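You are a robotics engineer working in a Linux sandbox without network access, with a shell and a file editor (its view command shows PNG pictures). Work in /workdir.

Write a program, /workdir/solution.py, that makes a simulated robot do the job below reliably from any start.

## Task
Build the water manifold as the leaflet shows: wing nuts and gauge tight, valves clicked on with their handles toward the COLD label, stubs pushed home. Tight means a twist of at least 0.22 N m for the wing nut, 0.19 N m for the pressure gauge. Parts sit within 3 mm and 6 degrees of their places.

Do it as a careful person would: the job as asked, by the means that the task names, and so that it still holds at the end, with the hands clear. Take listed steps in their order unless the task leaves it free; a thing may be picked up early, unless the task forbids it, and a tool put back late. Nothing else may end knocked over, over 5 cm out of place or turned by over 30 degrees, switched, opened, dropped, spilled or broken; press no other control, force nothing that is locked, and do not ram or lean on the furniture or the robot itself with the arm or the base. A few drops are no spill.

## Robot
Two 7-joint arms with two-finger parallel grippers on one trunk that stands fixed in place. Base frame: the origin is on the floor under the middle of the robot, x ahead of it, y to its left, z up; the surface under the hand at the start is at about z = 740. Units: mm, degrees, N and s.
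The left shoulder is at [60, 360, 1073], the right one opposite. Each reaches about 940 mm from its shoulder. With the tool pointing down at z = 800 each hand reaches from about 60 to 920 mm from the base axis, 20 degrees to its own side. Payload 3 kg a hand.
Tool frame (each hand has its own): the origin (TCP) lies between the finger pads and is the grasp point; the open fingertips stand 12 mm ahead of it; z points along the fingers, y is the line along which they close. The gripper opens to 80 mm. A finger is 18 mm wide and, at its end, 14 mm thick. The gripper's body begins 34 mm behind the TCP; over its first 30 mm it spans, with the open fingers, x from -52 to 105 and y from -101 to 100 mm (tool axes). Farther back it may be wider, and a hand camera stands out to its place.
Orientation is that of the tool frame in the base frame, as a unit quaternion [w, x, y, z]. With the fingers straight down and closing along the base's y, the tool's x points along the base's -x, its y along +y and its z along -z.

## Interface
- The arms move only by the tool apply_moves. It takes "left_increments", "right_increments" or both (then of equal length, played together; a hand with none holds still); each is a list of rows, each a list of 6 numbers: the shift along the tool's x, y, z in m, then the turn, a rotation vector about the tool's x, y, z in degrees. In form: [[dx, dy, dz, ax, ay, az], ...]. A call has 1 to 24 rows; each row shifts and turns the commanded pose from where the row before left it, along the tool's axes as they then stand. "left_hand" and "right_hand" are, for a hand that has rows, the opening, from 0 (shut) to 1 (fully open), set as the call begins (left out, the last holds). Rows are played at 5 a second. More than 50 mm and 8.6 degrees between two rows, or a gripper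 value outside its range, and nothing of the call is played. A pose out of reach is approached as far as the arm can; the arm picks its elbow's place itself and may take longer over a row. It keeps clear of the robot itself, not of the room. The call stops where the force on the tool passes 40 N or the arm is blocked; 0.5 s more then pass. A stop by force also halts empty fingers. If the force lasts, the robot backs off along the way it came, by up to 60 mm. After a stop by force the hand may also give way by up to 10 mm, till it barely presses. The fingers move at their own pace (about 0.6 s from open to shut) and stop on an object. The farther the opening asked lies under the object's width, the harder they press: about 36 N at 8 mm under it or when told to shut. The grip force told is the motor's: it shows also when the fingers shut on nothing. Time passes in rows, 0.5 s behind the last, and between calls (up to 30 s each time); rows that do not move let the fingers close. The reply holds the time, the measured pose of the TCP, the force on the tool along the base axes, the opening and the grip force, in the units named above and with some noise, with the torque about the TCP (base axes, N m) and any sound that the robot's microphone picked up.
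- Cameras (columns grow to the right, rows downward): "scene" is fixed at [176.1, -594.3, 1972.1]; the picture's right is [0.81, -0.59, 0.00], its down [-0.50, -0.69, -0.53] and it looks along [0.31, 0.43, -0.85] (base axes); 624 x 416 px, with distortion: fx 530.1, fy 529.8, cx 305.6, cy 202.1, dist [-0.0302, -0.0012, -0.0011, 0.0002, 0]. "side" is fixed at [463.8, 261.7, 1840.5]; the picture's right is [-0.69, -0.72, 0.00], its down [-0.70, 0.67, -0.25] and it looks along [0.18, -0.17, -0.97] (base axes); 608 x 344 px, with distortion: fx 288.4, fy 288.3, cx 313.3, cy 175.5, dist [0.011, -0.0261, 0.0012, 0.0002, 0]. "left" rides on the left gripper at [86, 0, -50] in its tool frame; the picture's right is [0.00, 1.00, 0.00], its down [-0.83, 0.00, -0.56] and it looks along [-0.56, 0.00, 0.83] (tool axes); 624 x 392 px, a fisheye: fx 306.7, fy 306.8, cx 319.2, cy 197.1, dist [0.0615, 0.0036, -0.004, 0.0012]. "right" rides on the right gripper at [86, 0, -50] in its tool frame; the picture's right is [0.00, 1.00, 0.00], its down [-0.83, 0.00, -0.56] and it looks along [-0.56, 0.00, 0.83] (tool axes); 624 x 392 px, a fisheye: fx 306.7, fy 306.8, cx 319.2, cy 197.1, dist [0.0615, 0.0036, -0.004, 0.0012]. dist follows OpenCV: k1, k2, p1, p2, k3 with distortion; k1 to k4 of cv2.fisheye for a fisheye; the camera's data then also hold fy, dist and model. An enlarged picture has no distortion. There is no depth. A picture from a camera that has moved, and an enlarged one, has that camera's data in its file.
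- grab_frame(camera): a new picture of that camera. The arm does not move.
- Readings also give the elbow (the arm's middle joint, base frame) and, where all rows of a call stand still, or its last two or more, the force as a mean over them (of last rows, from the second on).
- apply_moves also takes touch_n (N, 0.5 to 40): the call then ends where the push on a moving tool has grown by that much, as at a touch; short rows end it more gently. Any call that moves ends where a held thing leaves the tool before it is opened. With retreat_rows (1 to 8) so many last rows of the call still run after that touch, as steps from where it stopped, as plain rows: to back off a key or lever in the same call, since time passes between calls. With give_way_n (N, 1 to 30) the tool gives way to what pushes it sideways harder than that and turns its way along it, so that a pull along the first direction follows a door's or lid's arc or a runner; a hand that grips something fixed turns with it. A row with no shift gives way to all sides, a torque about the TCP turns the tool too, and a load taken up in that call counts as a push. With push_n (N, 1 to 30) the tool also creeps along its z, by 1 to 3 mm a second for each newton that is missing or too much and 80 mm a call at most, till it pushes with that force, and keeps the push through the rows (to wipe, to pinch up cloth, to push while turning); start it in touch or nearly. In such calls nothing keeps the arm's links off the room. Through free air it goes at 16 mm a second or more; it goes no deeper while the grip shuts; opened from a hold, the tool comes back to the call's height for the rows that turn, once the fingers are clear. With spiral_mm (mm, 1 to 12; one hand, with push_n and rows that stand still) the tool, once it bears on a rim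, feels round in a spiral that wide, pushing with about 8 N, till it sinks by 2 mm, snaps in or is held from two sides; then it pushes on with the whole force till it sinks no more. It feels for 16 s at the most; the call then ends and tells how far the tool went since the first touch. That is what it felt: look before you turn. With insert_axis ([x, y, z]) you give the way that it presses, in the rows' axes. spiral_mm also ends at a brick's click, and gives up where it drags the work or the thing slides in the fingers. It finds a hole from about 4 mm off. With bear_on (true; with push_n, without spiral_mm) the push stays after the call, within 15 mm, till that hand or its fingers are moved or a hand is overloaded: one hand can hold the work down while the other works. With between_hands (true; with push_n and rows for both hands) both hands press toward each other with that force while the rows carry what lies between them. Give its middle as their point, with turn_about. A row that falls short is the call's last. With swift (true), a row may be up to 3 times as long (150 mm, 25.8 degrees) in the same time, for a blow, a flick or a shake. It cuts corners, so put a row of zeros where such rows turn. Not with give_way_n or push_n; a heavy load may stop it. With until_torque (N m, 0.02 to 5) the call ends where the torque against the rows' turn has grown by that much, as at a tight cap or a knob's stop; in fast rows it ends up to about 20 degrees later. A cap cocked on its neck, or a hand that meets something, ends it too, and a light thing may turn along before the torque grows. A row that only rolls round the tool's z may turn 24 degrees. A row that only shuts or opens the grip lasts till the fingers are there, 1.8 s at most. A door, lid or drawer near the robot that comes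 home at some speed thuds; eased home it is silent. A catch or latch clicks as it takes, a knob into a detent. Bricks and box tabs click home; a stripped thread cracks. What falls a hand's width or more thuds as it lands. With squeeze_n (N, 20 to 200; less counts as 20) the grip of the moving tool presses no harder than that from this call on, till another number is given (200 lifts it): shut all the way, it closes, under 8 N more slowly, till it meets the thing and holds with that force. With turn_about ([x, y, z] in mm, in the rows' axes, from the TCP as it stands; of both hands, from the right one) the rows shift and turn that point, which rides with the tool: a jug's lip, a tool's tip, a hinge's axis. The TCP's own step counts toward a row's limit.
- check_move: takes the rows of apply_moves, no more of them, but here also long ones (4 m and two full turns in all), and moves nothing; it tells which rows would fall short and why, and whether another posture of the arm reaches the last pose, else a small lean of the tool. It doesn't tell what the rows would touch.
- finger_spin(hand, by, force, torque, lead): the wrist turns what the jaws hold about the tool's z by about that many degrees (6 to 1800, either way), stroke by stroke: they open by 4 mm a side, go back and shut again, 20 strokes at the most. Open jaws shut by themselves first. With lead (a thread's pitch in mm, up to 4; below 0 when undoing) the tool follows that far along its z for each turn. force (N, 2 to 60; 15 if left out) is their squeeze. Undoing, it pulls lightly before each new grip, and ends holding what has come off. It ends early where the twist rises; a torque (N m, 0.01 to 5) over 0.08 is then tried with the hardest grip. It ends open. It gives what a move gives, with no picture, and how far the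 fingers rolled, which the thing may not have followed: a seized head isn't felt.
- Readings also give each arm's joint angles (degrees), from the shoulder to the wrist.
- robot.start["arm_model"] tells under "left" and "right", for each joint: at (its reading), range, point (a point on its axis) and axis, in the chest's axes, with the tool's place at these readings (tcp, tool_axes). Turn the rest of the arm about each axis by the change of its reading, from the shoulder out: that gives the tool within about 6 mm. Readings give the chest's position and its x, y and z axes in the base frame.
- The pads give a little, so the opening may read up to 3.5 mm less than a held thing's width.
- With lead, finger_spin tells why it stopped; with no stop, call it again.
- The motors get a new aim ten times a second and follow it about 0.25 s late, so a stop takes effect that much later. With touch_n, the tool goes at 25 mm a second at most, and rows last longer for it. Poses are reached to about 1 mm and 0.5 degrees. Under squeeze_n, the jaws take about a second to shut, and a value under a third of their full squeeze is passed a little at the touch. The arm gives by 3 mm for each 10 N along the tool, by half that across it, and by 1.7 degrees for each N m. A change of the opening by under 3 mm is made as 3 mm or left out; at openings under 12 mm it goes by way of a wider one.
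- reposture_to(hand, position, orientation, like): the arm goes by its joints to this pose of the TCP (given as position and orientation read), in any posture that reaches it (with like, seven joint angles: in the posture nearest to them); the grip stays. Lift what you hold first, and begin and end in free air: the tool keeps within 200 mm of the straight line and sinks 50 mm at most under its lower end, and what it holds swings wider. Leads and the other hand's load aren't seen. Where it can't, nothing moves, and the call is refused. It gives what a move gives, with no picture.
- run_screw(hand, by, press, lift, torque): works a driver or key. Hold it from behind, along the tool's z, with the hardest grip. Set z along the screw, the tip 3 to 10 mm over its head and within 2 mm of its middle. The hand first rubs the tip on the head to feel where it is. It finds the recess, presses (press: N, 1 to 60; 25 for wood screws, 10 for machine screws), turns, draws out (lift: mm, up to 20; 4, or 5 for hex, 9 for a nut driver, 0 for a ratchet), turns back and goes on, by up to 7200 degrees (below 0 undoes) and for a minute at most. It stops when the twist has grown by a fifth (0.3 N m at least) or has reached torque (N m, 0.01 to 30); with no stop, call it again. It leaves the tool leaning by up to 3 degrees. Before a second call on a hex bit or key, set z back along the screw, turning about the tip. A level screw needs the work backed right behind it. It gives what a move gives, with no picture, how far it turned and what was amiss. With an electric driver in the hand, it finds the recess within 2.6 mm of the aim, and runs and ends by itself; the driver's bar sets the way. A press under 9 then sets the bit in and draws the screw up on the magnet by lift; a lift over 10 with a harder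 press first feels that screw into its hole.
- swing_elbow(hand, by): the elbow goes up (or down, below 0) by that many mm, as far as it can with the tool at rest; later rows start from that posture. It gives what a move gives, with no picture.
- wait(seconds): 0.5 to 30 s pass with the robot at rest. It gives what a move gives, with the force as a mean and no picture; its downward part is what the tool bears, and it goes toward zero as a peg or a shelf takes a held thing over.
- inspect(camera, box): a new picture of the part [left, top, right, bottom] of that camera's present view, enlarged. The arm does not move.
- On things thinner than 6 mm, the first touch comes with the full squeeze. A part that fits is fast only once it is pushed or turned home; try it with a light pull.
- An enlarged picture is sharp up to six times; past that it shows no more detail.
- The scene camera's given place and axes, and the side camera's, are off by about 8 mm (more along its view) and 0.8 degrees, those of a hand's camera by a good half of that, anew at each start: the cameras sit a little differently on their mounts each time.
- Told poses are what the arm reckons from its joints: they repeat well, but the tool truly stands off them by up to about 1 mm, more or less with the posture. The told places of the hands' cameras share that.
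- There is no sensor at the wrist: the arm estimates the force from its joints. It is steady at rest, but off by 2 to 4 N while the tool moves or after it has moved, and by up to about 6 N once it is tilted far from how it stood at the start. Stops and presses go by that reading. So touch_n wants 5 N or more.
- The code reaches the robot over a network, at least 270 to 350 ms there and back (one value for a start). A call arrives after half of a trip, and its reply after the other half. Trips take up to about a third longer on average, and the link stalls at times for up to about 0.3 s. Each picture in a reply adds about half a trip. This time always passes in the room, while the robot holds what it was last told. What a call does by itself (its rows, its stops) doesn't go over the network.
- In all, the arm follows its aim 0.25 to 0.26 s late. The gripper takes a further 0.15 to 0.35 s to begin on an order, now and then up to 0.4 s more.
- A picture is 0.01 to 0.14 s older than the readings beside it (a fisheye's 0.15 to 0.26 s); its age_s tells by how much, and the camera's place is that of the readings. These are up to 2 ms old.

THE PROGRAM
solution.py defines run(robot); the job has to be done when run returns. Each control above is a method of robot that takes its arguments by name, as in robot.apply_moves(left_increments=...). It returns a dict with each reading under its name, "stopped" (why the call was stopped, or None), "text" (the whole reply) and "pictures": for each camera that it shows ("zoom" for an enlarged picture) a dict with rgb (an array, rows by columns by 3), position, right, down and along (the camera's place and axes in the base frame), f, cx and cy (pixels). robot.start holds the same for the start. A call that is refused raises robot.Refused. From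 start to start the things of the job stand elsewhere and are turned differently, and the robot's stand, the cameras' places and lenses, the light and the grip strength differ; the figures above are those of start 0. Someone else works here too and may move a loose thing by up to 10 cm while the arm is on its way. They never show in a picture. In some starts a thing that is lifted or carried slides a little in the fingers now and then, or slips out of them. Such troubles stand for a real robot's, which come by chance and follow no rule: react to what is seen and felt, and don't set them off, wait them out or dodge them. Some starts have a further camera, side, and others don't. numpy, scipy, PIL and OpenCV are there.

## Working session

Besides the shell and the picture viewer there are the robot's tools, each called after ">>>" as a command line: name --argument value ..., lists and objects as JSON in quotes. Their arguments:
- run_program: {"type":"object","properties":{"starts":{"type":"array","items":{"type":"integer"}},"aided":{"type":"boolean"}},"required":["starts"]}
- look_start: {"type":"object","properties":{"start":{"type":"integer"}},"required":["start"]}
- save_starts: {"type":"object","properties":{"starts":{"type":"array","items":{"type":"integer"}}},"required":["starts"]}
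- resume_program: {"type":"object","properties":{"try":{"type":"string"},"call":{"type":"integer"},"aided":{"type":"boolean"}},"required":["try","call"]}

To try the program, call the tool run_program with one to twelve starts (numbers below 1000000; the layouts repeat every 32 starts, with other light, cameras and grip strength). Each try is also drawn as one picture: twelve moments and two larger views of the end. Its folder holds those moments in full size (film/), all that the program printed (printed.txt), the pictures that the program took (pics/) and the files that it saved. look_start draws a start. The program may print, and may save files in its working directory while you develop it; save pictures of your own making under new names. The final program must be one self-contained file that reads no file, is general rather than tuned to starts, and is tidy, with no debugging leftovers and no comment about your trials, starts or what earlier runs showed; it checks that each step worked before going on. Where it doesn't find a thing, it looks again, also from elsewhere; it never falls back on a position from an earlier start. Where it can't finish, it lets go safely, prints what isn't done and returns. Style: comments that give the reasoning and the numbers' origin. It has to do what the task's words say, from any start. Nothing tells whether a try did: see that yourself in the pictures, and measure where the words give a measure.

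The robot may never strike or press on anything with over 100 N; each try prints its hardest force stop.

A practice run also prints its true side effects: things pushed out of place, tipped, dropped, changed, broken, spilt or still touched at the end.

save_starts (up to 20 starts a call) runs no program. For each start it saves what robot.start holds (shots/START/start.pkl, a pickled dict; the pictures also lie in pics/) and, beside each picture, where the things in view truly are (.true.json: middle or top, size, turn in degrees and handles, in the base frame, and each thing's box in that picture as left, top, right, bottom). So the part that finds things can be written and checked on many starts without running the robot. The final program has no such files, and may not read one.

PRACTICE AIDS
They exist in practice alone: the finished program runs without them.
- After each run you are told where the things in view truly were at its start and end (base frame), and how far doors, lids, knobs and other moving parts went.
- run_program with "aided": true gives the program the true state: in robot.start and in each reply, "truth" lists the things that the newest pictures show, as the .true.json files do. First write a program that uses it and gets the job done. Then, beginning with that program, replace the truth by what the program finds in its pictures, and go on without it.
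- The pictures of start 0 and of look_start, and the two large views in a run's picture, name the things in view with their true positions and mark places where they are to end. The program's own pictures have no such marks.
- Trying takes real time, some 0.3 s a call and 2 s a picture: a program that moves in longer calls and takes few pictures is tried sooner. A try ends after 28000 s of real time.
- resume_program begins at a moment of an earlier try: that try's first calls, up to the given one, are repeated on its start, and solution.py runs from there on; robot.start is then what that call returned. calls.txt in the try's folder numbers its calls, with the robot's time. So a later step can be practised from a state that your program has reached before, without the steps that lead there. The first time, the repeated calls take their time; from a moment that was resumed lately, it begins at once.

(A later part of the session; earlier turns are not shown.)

```bash
cd /workdir; cat tools/fake.py; cat tools/plan.py tools/staged.py tools/stuck.py tools/data.py tools/build.sh tools/all.sh tools/base.py tools/lg.sh; cat /tmp/k1.py
```

```text
# offline fake robot: kinematic, crude contact, ray-cast pictures.  env: TROUBLE=seed, SURVEY=1, VERB=1, STEPS=a:b
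__name__='x';exec(open('/workdir/tools/chk.py').read())
import traceback
RGB=np.array([[205,178,138],[175,135,35],[195,42,40],[36,80,172],[30,30,32],[142,141,138],[0,0,0],[105,100,92]],np.float32)
LIGHT=unit(np.array([.3,.2,1.]))
_pl={}
def planes_of(h):
    if id(h) not in _pl: _pl[id(h)]=(h,np.unique(h.equations.round(5),axis=0))
    return _pl[id(h)][1]
FH={}
def render(cam,f,cen,things,tool,opening,rng):
    N=624;u=(np.arange(N)[:,None]-cen)/f;D=(np.stack(np.broadcast_arrays(u[None,:,0],u[:,1:],1.),-1)@cam[:3,:3].T).astype(np.float32);o=cam[:3,3]
    Z=np.where(D[...,2]<0,(TABLE-o[2])/np.minimum(D[...,2],-1e-6),1e6).astype(np.float32);P=o+D*Z[...,None]
    on=(P[...,0]>290)&(P[...,0]<1200)&(np.abs(P[...,1])<680)
    im=np.where(on[...,None],RGB[0]*(1+.02*np.sin(P[...,1:2]/3+np.sin(P[...,:1]/40))),np.float32([150,148,145])).astype(np.float32)
    items=[(t.T,h,c) for t in things for h,(_,c) in zip(t.shape.hulls,t.shape.pieces)]
    k=round(float(opening),1)
    if k not in FH: FH[k]=[ConvexHull(c) for c in finger_corners(k)]
    items+=[(tool,h,BLACK if i%2==0 else GREY) for i,h in enumerate(FH[k])]
    ci=inv(cam)
    for T,h,c in items:
        L=apply(ci@T,h.points)
        if L[:,2].max()<5: continue
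        if L[:,2].min()<5: a,b=np.zeros(2,int),np.full(2,N)
        else:
            uv=f*L[:,:2]/L[:,2:]+cen;a=np.clip(uv.min(0),0,N).astype(int);b=np.clip(uv.max(0)+2,0,N).astype(int)
        if (b<=a).any(): continue
        pl=(planes_of(h)@inv(T));s=(slice(a[1],b[1]),slice(a[0],b[0]));d=D[s].reshape(-1,3)
        r=d@pl[:,:3].T.astype(np.float32);h0=(pl[:,:3]@o+pl[:,3]).astype(np.float32);r[np.abs(r)<1e-7]=1e-7;t=-h0/r
        en=np.where(r<0,t,-1);i=en.argmax(1);en=en[np.arange(len(i)),i];lv=np.where(r>0,t,1e7).min(1)
        hit=((en<lv)&(en>5)&(en<Z[s].ravel())).reshape(Z[s].shape)
        n=pl[i,:3].reshape(hit.shape+(3,))[hit];Z[s][hit]=en.reshape(hit.shape)[hit]
        im[s][hit]=RGB[c]*(.62+.38*np.maximum(n@LIGHT,-.3))[:,None]
    im=cv2.GaussianBlur(im,(0,0),.9)+rng.normal(0,1.5,im.shape)
    return np.clip(im,0,255).astype(np.uint8)
class Fake:
    class Refused(Exception): pass
    def __init__(s,n,trouble):
        s.start=pickle.load(open(f'/workdir/shots/{n}/start.pkl','rb'));s.things=load(n)[0];s.rng=np.random.default_rng(n+100*trouble);s.trouble=trouble
        for t in s.things:
            if t.kind.pinches and t.info[0] is False and levelled(t) is not None and abs(levelled(t)[2,3]-t.T[2,3])<1.5 and norm(offset(levelled(t),t.T)[3:])<.1: t.T=levelled(t)
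        s.board=[t for t in s.things if t.kind is BOARD][0];s.seats=[x for st in leaflet() for x in st];s.t=0;s.calls=0;s.pics=0;s.events=[];s.order=[]
        s.h={}
        for h in('left','right'):
            a=types.SimpleNamespace(chain=Chain(s.start,h),T=pose(Rot.from_quat(np.roll(s.start[h+'_orientation'],-1)).as_matrix(),s.start[h+'_position']),open=80.,ask=80.,load=None,G=None,twist=0.,fixed=None)
            a.C=a.T.copy();s.h[h]=a
        s.moved=0;s.drops=0;s.cpu=time.process_time()
    def ev(s,m):
        s.events.append(m)
        if VERB: print('   ! %.0f'%s.t,m)
    def reply(s,stopped=None,text=''):
        r={'stopped':stopped,'text':text,'t':s.t}
        for h,a in s.h.items():
            T=nudge(a.T,np.r_[s.rng.normal(0,.2,3),s.rng.normal(0,.002,3)])
            r.update({h+'_position':T[:3,3],h+'_orientation':np.roll(Rot.from_matrix(T[:3,:3]).as_quat(),1),h+'_opening':a.open,h+'_wrist_force':np.zeros(3),h+'_ft_torque':np.r_[0,0,a.twist+s.rng.normal(0,.02)],h+'_joint angles':np.zeros(7)})
        s.cpu=time.process_time();return r
    def tick(s): s.t+=time.process_time()-s.cpu+.35;s.calls+=1
    def seat_of(s,t): return next((x for x in s.seats if x.thing is t),None)
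    def aligned(s,t,T):
        for x in s.seats:
            if x.kind is t.kind and x.thing is None and (x.on is None or x.on.thing):
                G=x.nearest(s.board,T);m=offset(G,T)
                if norm(m[:2])<1.2 and np.degrees(norm(m[3:5]))<4 and abs(np.degrees(m[5]))<8 and m[2]<x.depth+6: return x,G,m[2]
    def contact(s,a,T):
        H=apply(T,np.vstack([BODY,finger_points(a.open)]))
        if H[:,2].min()<TABLE-.3: return 'hand-table'
        L=None
        if a.load:
            LT=T@a.G;al=s.aligned(a.load,LT)
            if al:
                if al[2]<0: return 'seat'
            else:
                L=apply(LT,np.vstack([a.load.shape.skin[:500],a.load.shape.corners[::3]]))
                if L[:,2].min()<min(TABLE,a.low)-.2: return 'load-table'
        for t in s.things:
            if t is a.load or t is a.fixed: continue
            for P,w in((H,'hand'),(L,'load')):
                if P is None or (w=='load' and t in a.touching): continue
                P=P[norm(P-t.middle)<t.shape.radius]
                if len(P) and t.shape.distance(apply(inv(t.T),P)).min()<-.4: return w+'-'+t.kind.name
    def release(s,a,dropped=False):
        t=a.load;a.load=None;al=None if dropped else s.aligned(t,t.T)
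        if al and al[2]<al[0].depth-1:
            x=al[0];t.T=al[1];x.thing=t;s.board.riders.append(t);s.order.append(x.name);x.fast=x.fast or getattr(t,'clicked',False);x.angle=0
            if not x.thread: s.ev('seated '+x.name) if VERB else None
            return
        low=apply(t.T,t.shape.corners)[:,2].min()-TABLE;T=Thing(t.kind,t.kind.grounded(t.T,TABLE));T=levelled(T)
        if low>4 or T is None or dropped:
            if not dropped: s.ev('FELL %s %.0f'%(t.kind.name,low))
            rest=t.kind.rests[s.rng.integers(len(t.kind.rests))];s.scatter(t,shift(*t.middle[:2],TABLE)@turn('z',s.rng.uniform(0,360))@rest,0)
        else:
            if np.degrees(norm(offset(T,t.T)[3:]))>6: s.ev('TIPPED %s %.0f'%(t.kind.name,np.degrees(norm(offset(T,t.T)[3:]))))
            t.T=T
    def scatter(s,t,T,lo):
        R=Relief([x for x in s.things if x is not t and x not in t.riders])
        for k in range(300):
            d=s.rng.uniform(lo,100 if lo else 30+k);b=s.rng.uniform(0,7);U=shift(d*np.cos(b),d*np.sin(b))@T;P=apply(U,t.shape.skin[:300])
            if R.height(P,10).max()<=TABLE and P[:,0].min()>320 and P[:,0].max()<900 and np.abs(P[:,1]).max()<620: t.put(U);return True
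    def grip(s,a,ask):
        if ask>a.open+.5:
            if a.load: s.release(a)
            a.fixed=None;a.twist=0;a.open=ask
            c=s.contact(a,a.T)
            if c: s.ev('OPEN INTO '+c)
            return
        if a.load or a.fixed: return
        for t in sorted(s.things,key=lambda t:norm(t.middle-a.T[:3,3])):
            if norm(t.middle-a.T[:3,3])>t.shape.radius+15 or not t.kind.pinches: continue
            P=apply(inv(a.T)@t.T,np.vstack([t.shape.skin,t.shape.edge]));P=P[(np.abs(P[:,0])<9)&(P[:,2]>-10)&(P[:,2]<12)&(np.abs(P[:,1])<a.open/2+1)]
            if len(P) and np.ptp(P[:,1])>ask:
                a.open=np.ptp(P[:,1])-1.2;x=s.seat_of(t)
                if x and (x.thread and x.angle>0 or x.thread and abs(a.T[2,2])>.999 or x.push and x.fast): a.fixed=t;return
                if x: s.board.riders.remove(t);x.thing=None;s.ev('UNSEATED '+x.name)
                t.T=a.T@shift(y=-(P[:,1].max()+P[:,1].min())/2)@inv(a.T)@t.T;a.load=t;a.G=inv(a.T)@t.T;t.clicked=False
                P=apply(t.T,np.vstack([t.shape.skin[:500],t.shape.corners[::3]]));a.low=P[:,2].min();a.lifted=0
                a.touching=[o for o in s.things if o is not t and o.shape.distance(apply(inv(o.T),P[::2])).min()<0 ];a.z0=a.T[2,3];return
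        a.open=ask
    def apply_moves(s,left_increments=None,right_increments=None,left_hand=None,right_hand=None,touch_n=None,until_torque=None,push_n=None,spiral_mm=None,insert_axis=None):
        s.tick();h='left' if left_increments is not None else 'right';a=s.h[h];rows=np.array(left_increments if h=='left' else right_increments,float);ask=left_hand if h=='left' else right_hand
        assert 1<=len(rows)<=24 and np.isfinite(rows).all()
        for r in rows: assert norm(r[:3])<=.05 and (norm(r[3:])<=8.6 or(norm(r[3:5])==0 and abs(r[5])<=24)),r
        if ask is not None:
            if abs(ask*80-a.ask)>1 and not rows[0].any(): s.t+=.7
            a.ask=ask*80;s.grip(a,ask*80)
        s.t+=.5;text=''
        if spiral_mm:
            s.ev('spiral');s.t+=5
            for x in s.seats:
                if x.kind is a.load.kind and not x.thing:
                    m=offset(x.nearest(s.board,a.load.T),a.load.T)
                    if norm(m[:2])<4 and m[2]<x.depth+2: a.T=a.C=shift(*-m[:3])@a.T;a.load.T=a.T@a.G
            return s.reply()
        Cs=[a.C]
        for r in rows: Cs.append(Cs[-1]@nudge(np.eye(4),np.r_[1000*r[:3],np.radians(r[3:])]))
        if rows.any():
            q,ok=a.chain.solve(np.array(Cs));res=np.degrees(np.minimum(q-a.chain.lo,a.chain.hi-q))
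            if not ok.all() or np.abs(np.diff(q[:,6])).max()>1:
                i=np.argmin(ok);s.ev('REACH %s %s stretch %.0f q %s'%(h,Cs[i][:3,3].round(),a.chain.stretch(Cs[i]),np.degrees(q[i]).round()));return s.reply(text='out of reach')
            s.minres=min(getattr(s,'minres',99),res.min())
            if res.min()<8: i=res.min(1).argmin();s.ev('LIMIT %s %s q %s'%(h,Cs[i][:3,3].round(),np.degrees(q[i]).round()))
        if s.trouble and not a.load and not touch_n and norm(rows[:,:3].sum(0))>.15 and s.pics>10 and s.moved<2 and s.rng.random()<.12:
            t=min((t for t in s.things if (t.kind.pinches or t is s.board) and not s.seat_of(t) and t.kind not in STUB.values()),key=lambda t:norm(t.middle-Cs[-1][:3,3]))
            if s.rng.random()<.25: t=s.board
            T=shift(*t.middle)@turn('z',s.rng.uniform(-20,20))@shift(*-t.middle)@t.T
            if levelled(t) is not None and t.info and abs(t.kind.grounded(t.T,TABLE)[2,3]-t.T[2,3])<3 and s.scatter(t,T,30): s.moved+=1;s.ev('(moved %s)'%t.kind.name)
        for i,(A,B) in enumerate(zip(Cs,Cs[1:])):
            st=offset(A,B);d=norm(st[:3]);s.t+=max(.2,d/25) if touch_n else .2
            if not st.any(): continue
            n=int(np.ceil(max(d/(.7 if touch_n and d<3 else 3 if touch_n else 20),1)))
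            if a.fixed and abs(rows[i,5])>0:
                x=s.seat_of(a.fixed);full=x.thread.travel/x.thread.pitch*360;go=min(rows[i,5],full+30-x.angle);x.angle+=go
                a.fixed.T=shift(z=-(min(x.angle,full)-min(x.angle-go,full))/360*x.thread.pitch)@a.fixed.T@turn('z',-go)
                a.twist=a.twist+.06*rows[i,5] if x.angle>full else 0;x.fast=x.fast or a.twist>.25;a.C=a.T=B
                if until_torque and a.twist>until_torque: a.twist=.1;return s.reply('torque')
                continue
            for k in range(1,n+1):
                T=nudge(A,st*k/n);c=s.contact(a,T)
                if c:
                    a.C=a.T
                    if not touch_n: s.ev('COLLISION %s %s'%(c,T[:3,3].round()))
                    elif c not in('seat','load-table') and touch_n<10: s.ev('touch '+c)
                    if c=='seat' and touch_n and touch_n>15 and not a.load.clicked: a.load.clicked=True;text='sound: a click'
                    if c.startswith('hand') and touch_n and touch_n>15:
                        for x in s.seats:
                            if x.thing and norm((x.thing.T-T)[:2,3])<5: x.fast=True
                    return s.reply('force',text)
                a.C=a.T=T
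                if a.load:
                    a.load.T=T@a.G
                    if T[2,3]>a.z0+40: a.touching=[];a.low=TABLE
            if a.load and s.trouble and not touch_n and d>25 and apply(a.load.T,a.load.shape.corners)[:,2].min()>TABLE+60:
                u=s.rng.random()
                if u<.02:
                    a.G=shift(*a.T[2,:3]*-s.rng.uniform(1,4))@turn('y',s.rng.uniform(-8,8))@a.G;a.load.T=a.T@a.G;s.ev('(slid %s)'%a.load.kind.name)
                elif u<.027 and s.drops<2:
                    s.drops+=1;s.ev('(dropped %s)'%a.load.kind.name);s.release(a,True);a.open=a.ask;return s.reply('thing left')
        return s.reply(None,text)
    def inspect(s,camera,box):
        s.tick();s.t+=.15;s.pics+=1;a=s.h[camera];L=s.start['pictures'][camera];b=np.array(box,float);assert b[0]>=0 and b[1]>=0 and b[2]<=624 and b[3]<=392,box
        m=np.tan((b.reshape(2,2)-[L['cx'],L['cy']])/L['f']);cam=a.T@CAMERA;f=624/(m[1]-m[0]).max();cen=311.5-f*m.mean(0)
        rgb=render(cam,f,cen,s.things,a.T,a.open,s.rng)
        if VERB: cv2.imwrite('/tmp/fp/%03d.png'%s.pics,rgb[...,::-1])
        s.cpu=time.process_time()
        return {'pictures':{'zoom':dict(rgb=rgb,position=cam[:3,3],right=cam[:3,0],down=cam[:3,1],along=cam[:3,2],f=f,cx=cen[0],cy=cen[1])}}
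VERB=int(os.environ.get('VERB',0));os.makedirs('/tmp/fp',exist_ok=True)
def go(n):
    t0=time.time();R=Fake(n,int(os.environ.get('TROUBLE',0)));J=Job(R);log=[]
    if not os.environ.get('SURVEY'):
        J.scene.things=[Thing(t.kind,nudge(t.T,np.r_[R.rng.normal(0,.7,2),0,0,0,R.rng.normal(0,.01)])) for t in R.things];J.surveys=1;R.pics=10
        J.scene.bench=lambda x,y,m=0:(x>290+m)&(x<1200-m)&(np.abs(y)<680-m)
        for a in J.arms:
            a.wood=np.log(213/186),np.log(186/146);J.travel(a,a.park)
    pick=J.pick
    def logged(pl,m):
        m=pick(pl,m);w='%s%s:%d/%d%s'%(m.arm.name[0],m.thing.kind.name.split()[-1][:3],lean_of(m.thing.T@m.hold),lean_of(m.end@m.hold),'' if m.seat else '*');log.append(w)
        if VERB: print('%.0f'%R.t,w,'cost %.1f'%m.cost,'real %.0f'%(time.time()-t0))
        return m
    J.pick=logged
    try: J.run()
    except Exception: traceback.print_exc(file=sys.stdout)
    print(n,'OK' if all(x.done for x in R.seats) else 'FAIL','t %.0f calls %d pics %d real %.0f minres %.0f'%(R.t,R.calls,R.pics,time.time()-t0,R.minres),' '.join(log),[e for e in R.events if not e.startswith('seated')],flush=True)
for n in map(int,sys.argv[1:]): go(n)
exec(open('/workdir/tools/staged.py').read())
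for n in map(int,a):
    J=staged(n,0);log=[];t0=time.time();worst=0;ok='OK'
    try:
        for k,seats in enumerate(J.steps):
            for _ in range(25):
                empty=[s for s in seats if not s.thing]
                if not empty: break
                t1=time.time();P,m=J.choose(empty);worst=max(worst,time.time()-t1)
                log.append('%s%s%d/%d%s'%(m.arm.name[0],m.thing.kind.name.split()[-1][0],lean_of(m.thing.T@m.hold),lean_of(m.end@m.hold),'' if m.seat else '*'))
                for arm in J.arms: arm.aim=arm.park
                m.arm.aim=shift(z=70)@m.end@m.hold;m.thing.T=m.end
                if m.seat:
                    J.note_seated(m.seat,m.thing)
                    if m.seat.thread: J.over_seat(m.seat,m.seat.thread.height,range(-105,106,15),m.seat.thread.clear);m.thing.T=shift(z=-m.seat.thread.travel)@m.end
                    if m.seat.push: J.over_seat(m.seat,m.thing.shape.corners[:,2].max()+12,[0],PLAY)
    except Setback as e:
        ok='FAIL %s'%e;pickle.dump(([(t.kind.name,t.T,t in J.scene.loose()) for t in J.scene.things],k),open(f'/tmp/stuck{n}.pkl','wb'))
    print(n,ok,'moves %d cpu %.0f worst %.1f'%(len(log),time.time()-t0,worst),' '.join(log),flush=True)
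import sys;a=sys.argv[1:];sys.argv=sys.argv[:1]
exec(open('/workdir/tools/fake.py').read())
def staged(n,k):
    R=Fake(n,0);J=Job(R);J.scene.things=[Thing(t.kind,t.T) for t in R.things];J.scene.bench=lambda x,y,m=0:(x>290+m)&(x<1200-m)&(np.abs(y)<680-m)
    for arm in J.arms: arm.aim=arm.park
    for seats in J.steps[:k]:
        for s in seats:
            t=[t for t in J.scene.loose() if t.kind is s.kind][0];t.T=J.scene.board.T@s.place@shift(z=-s.thread.travel if s.thread else 0);J.note_seated(s,t)
    return J
exec(open('/workdir/tools/staged.py').read())
def stuck(n):
    th,k=pickle.load(open(f'/tmp/stuck{n}.pkl','rb'));J=staged(n,0)
    J.scene.things=[Thing(KINDS[a],T) for a,T,l in th]
    for t,(a,T,l) in zip(J.scene.things,th):
        if not l and t.kind.pinches:
            for s in sum(J.steps,[]):
                if s.kind is t.kind and not s.thing and s.admits(J.scene.board,t.T): J.note_seated(s,t);break
    return J,k
def why(J,k):
    seats=[s for s in J.steps[k] if not s.thing];print('  empty',[s.name for s in seats],'board',J.scene.board.T[:2,3].round(),round(heading(J.scene.board.T[:3,0])))
    for t in J.scene.loose():
        if t.kind not in [s.kind for s in seats]: continue
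        around=Relief(J.scene.without(t));H=holds_on(t,Relief([t],around),around);H0=holds_on(t,Relief([t]),Relief([]))
        msg='  %s at %s tilt %.0f holds %d/%d'%(t.kind.name,t.middle.round(),angle(t.T[:3,2],UP),len(H),len(H0))
        for arm in J.arms:
            if not len(H): break
            T=t.T@H.tools;c=arm.chain;sp=c.spans(T)
            if not sp.any(): msg+=' | %s nospan min %.0f'%(arm.name[0],c.stretch(T).min());continue
            T=T[sp][:600];q,r=c.solve(T);res=np.degrees(np.minimum(q-c.lo,c.hi-q)).min(1);ok=np.isfinite(c.strain(T,around))
            msg+=' | %s span %d reach %d res %d ok %d'%(arm.name[0],len(T),r.sum(),(r&(res>15)).sum(),ok.sum())
        print(msg)
if __name__=='x' and a:
  for n in map(int,a):
    print(n);why(*stuck(n))
def topview(things,mark=(),tools=(),s=.42):
    im=np.full((int(850*s),int(1400*s),3),235,np.uint8);P=lambda p:np.int32(np.c_[700-p[:,1],1100-p[:,0]]*s*16)
    it=[(apply(t.T,c),col) for t in things for c,col in t.shape.pieces]
    for p,col in sorted(it,key=lambda x:x[0][:,2].max()): cv2.fillConvexPoly(im,cv2.convexHull(P(p)),tuple(map(int,RGB[col])),cv2.LINE_AA,4)
    for t in mark: cv2.circle(im,tuple(P(t.middle[None])[0]),int(16*s*(t.shape.radius+8)),(255,0,255),1,cv2.LINE_AA,4)
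    for T in tools: cv2.polylines(im,[cv2.convexHull(P(apply(T,box(20,102,(-64,-34)))))],True,(0,150,0),1,cv2.LINE_AA,4)
    return im
import pickle,json,glob,time,sys,os,types
os.environ.setdefault('OMP_NUM_THREADS','1');os.environ.setdefault('OPENBLAS_NUM_THREADS','1')
os.system('/workdir/tools/build.sh /tmp/lib_%d.py'%os.getpid())
exec(compile(open('/tmp/lib_%d.py'%os.getpid()).read(),'/tmp/lib_%d.py'%os.getpid(),'exec'))
cv2.setNumThreads(1)
np.set_printoptions(precision=2,suppress=True,linewidth=170)
class A:
    def __init__(s,n): s.name=n;s.mount=np.eye(4);s.wood=None;s.opening=80
def survey(n):
    d=f'007_start{n}' if n<12 else f'025_start{n+32}' if n<24 else f'026_start{n+32}'
    arms={h:A(h) for h in('left','right')}
    return [View(p,arms[p['hand']]) for p in pickle.load(open(f'/workdir/runs/{d}/shots.pkl','rb'))]
def truth(n):
    out={}
    for f in glob.glob(f'/workdir/shots/{n}/pics/*.true.json'):
        d=json.load(open(f))
        for t in (d if isinstance(d,list) else d['things']): out[(t['name'],tuple(t['centre']))]=t
    return list(out.values())
def draw(view,things,scale=1,others=(),crop=None):
    im=cv2.resize(view.rgb,None,fx=scale,fy=scale,interpolation=cv2.INTER_CUBIC)
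    for t in things:
        if not view.shows(t.middle,t.shape.radius): continue
        s=EdgeSearch(t,view,list(things)+list(others),1,t.middle)
        if not s.count: continue
        for u in (view.project(s.points)[0]+.5)*scale-.5: cv2.circle(im,tuple((u*16).round().astype(int)),int(10),(0,255,0),-1,cv2.LINE_AA,4)
    if crop is not None:
        u=((view.project(crop[0])[0]+.5)*scale).astype(int);r=crop[1];im=np.pad(im,((r,r),(r,r),(0,0)));u=np.clip(u,0,np.array(im.shape[1::-1])-2*r);im=im[u[1]:u[1]+2*r,u[0]:u[0]+2*r]
    return im
def hs(ims):
    h=max(i.shape[0] for i in ims);return np.hstack([np.pad(i,((0,h-i.shape[0]),(0,3),(0,0))) for i in ims])
def vs(ims):
    w=max(i.shape[1] for i in ims);return np.vstack([np.pad(i,((0,3),(0,w-i.shape[1]),(0,0))) for i in ims])
def tile(ims,n,f='/workdir/v/a.png'): cv2.imwrite(f,vs([hs(ims[i:i+n]) for i in range(0,len(ims),n)])[...,::-1])
def six(A,B): return offset(A,B)*[1,1,1,57.3,57.3,57.3]
def ortho(views,z=742,res=2,lo=(250,-750),hi=(1150,750)):
    X,Y=np.meshgrid(np.arange(hi[0],lo[0],-res),np.arange(hi[1],lo[1],-res),indexing='ij');P=np.stack([X,Y,X*0+z],-1).astype(float)
    acc=np.zeros(X.shape+(3,));W=np.zeros(X.shape)+1e-9
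    for v in views:
        uv,d=v.project(P);w=sample(v.free,uv)*(unit(v.camera[:3,3]-P)[...,2])**30;acc+=sample(v.rgb,uv)*w[...,None];W+=w
    return (acc/W[...,None]).astype(np.uint8)
PAL=np.array([[200,170,120],[255,220,0],[255,0,0],[0,60,255],[0,0,0],[160,200,200],[0,160,0]],float)
def classes(m): return np.clip(np.tensordot(np.moveaxis(m[:6],0,-1),PAL[:6],1)*(1-m[6][...,None]*.8)+m[6][...,None]*PAL[6]*.8,0,255).astype(np.uint8)
#!/bin/bash
# usage: build.sh OUT [extra files]
cd /workdir; out=$1; shift; cat $(ls src/[a-w]_*.py) "$@" > $out
#!/bin/bash
python3 $1 $(seq 1 2 31) > /tmp/odd.txt 2>&1 & python3 $1 $(seq 0 2 30) > /tmp/even.txt 2>&1; wait
import pickle,json,glob,time,sys
for f in('a_geo','b_shape','c_parts','d_vision'): exec(open(f'/workdir/src/{f}.py').read())
np.set_printoptions(precision=2,suppress=True,linewidth=170)
def finger_corners(opening):
    h=opening/2
    return [c*[1,s,1] for s in(1,-1) for c in(box(10,(h-1.5,h+15),(-6,13)),box(11.5,(h+2,h+28),(-36,-6)))]
class A:
    def __init__(s,n): s.name=n;s.mount=np.eye(4);s.wood=None;s.opening=80
class Th:
    def __init__(s,shape,T,give=(10,10,10,.3,.3,.3)): s.shape=shape;s.T=T;s.give=np.array(give,float)
    @property
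    def middle(s): return apply(s.T,s.shape.middle)
    def budge(s,step): s.T=nudge(s.T@shift(*s.shape.middle),step)@shift(*-s.shape.middle)
def draw(view,things,scale=1,others=(),crop=None):
    im=cv2.resize(view.rgb,None,fx=scale,fy=scale,interpolation=cv2.INTER_CUBIC);eye=view.camera[:3,3]
    for t in things:
        if not view.shows(t.middle,t.shape.radius): continue
        s=EdgeSearch(t,view,list(things)+list(others),1)
        if not s.count: continue
        for u in (view.project(s.points)[0]+.5)*scale-.5: cv2.circle(im,tuple((u*16).round().astype(int)),int(10),(0,255,0),-1,cv2.LINE_AA,4)
    return im
def hs(ims):
    h=max(i.shape[0] for i in ims);return np.hstack([np.pad(i,((0,h-i.shape[0]),(0,3),(0,0))) for i in ims])
def vs(ims):
    w=max(i.shape[1] for i in ims);return np.vstack([np.pad(i,((0,3),(0,w-i.shape[1]),(0,0))) for i in ims])
def tile(ims,n,f='/workdir/v/a.png'): cv2.imwrite(f,vs([hs(ims[i:i+n]) for i in range(0,len(ims),n)])[...,::-1])
def six(A,B): return offset(A,B)*[1,1,1,57.3,57.3,57.3]
def loadpics(run):
    out={}
    for f in sorted(glob.glob(f'/workdir/runs/{run}/pics/*zoom*.json')):
        if 'true' in f: continue
        d=json.load(open(f));d['rgb']=cv2.imread(f[:-5]+'.png')[...,::-1].copy();out[f.split('/')[-1][:-5]]=d
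    return out
#!/bin/bash
# lg.sh RUN FROM TO : condensed log
awk -v a=$2 -v b=$3 '/^#/{n=substr($1,2)+0} n>=a&&n<=b' /workdir/runs/$1/log.txt | sed -E "s/(left|right) joints allow a turn about the tool's z of: \[[^]]*\]//; s/stopped in row ([0-9]+) \((left|right) hand\): the /STOP\1 /; s/; the commanded pose.*//; s/ on the tool changed by as much as was asked| grew by the amount asked//; s/cpu 0\.[0-9] //; s/ e 0.00//; s/[{}']//g; s/ +/ /g; s/-0\. /0 /g; s/\. / /g" | grep -v "^== \(advance\|line_up\|see_load\|see_seated\)\| pic " | ( [ -z "$Q" ] && sed -E 's/ q \[[^]]*\]//' || cat ) | cut -c1-200
exec(open('/workdir/tools/data.py').read());exec(open('/workdir/tools/dls.py').read())
st=pickle.load(open('/workdir/shots/0/start.pkl','rb'));rng=np.random.default_rng(0);n=4000
for h in('left','right'):
    c=Chain(st,h);r=Reach(st,h)
    T=shift(rng.uniform(350,950,n),rng.uniform(-550,550,n),rng.uniform(750,850,n))@turn('z',rng.uniform(0,360,n))@turn('y',rng.uniform(-55,55,n))@DOWN
    R=Relief([]);t0=time.time();a=r.strain(T,R);t1=time.time();b=c.strain(T,R);t2=time.time()
    print(h,t1-t0,t2-t1,'both',(np.isfinite(a)&np.isfinite(b)).sum(),'new only',(np.isfinite(a)&~np.isfinite(b)).sum(),'old only',(~np.isfinite(a)&np.isfinite(b)).sum())
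    k=np.isfinite(a);q,ok=c.solve(T[k]);q=np.degrees(q);e,w,bend,last=r.posture(T[k])
    print(ok.mean(),np.percentile(np.abs(q[:,5]-bend),[50,90,99]),np.percentile(np.abs(q[:,6]-last),[50,90,99]),np.abs(q[:,4]).max(),q[:,1].max(),q[:,3].min())
    k=~np.isfinite(a)&np.isfinite(b);e,w,bend,last=r.posture(T[k]);q=np.degrees(c.solve(T[k])[0]);print(np.c_[q,bend,last,norm(w-r.shoulder)][:12].round())
    k=np.isfinite(a)&~np.isfinite(b);e,w,bend,last=r.posture(T[k]);q=np.degrees(c.solve(T[k])[0]);print(np.c_[q,bend,last,norm(w-r.shoulder)][:12].round())
```

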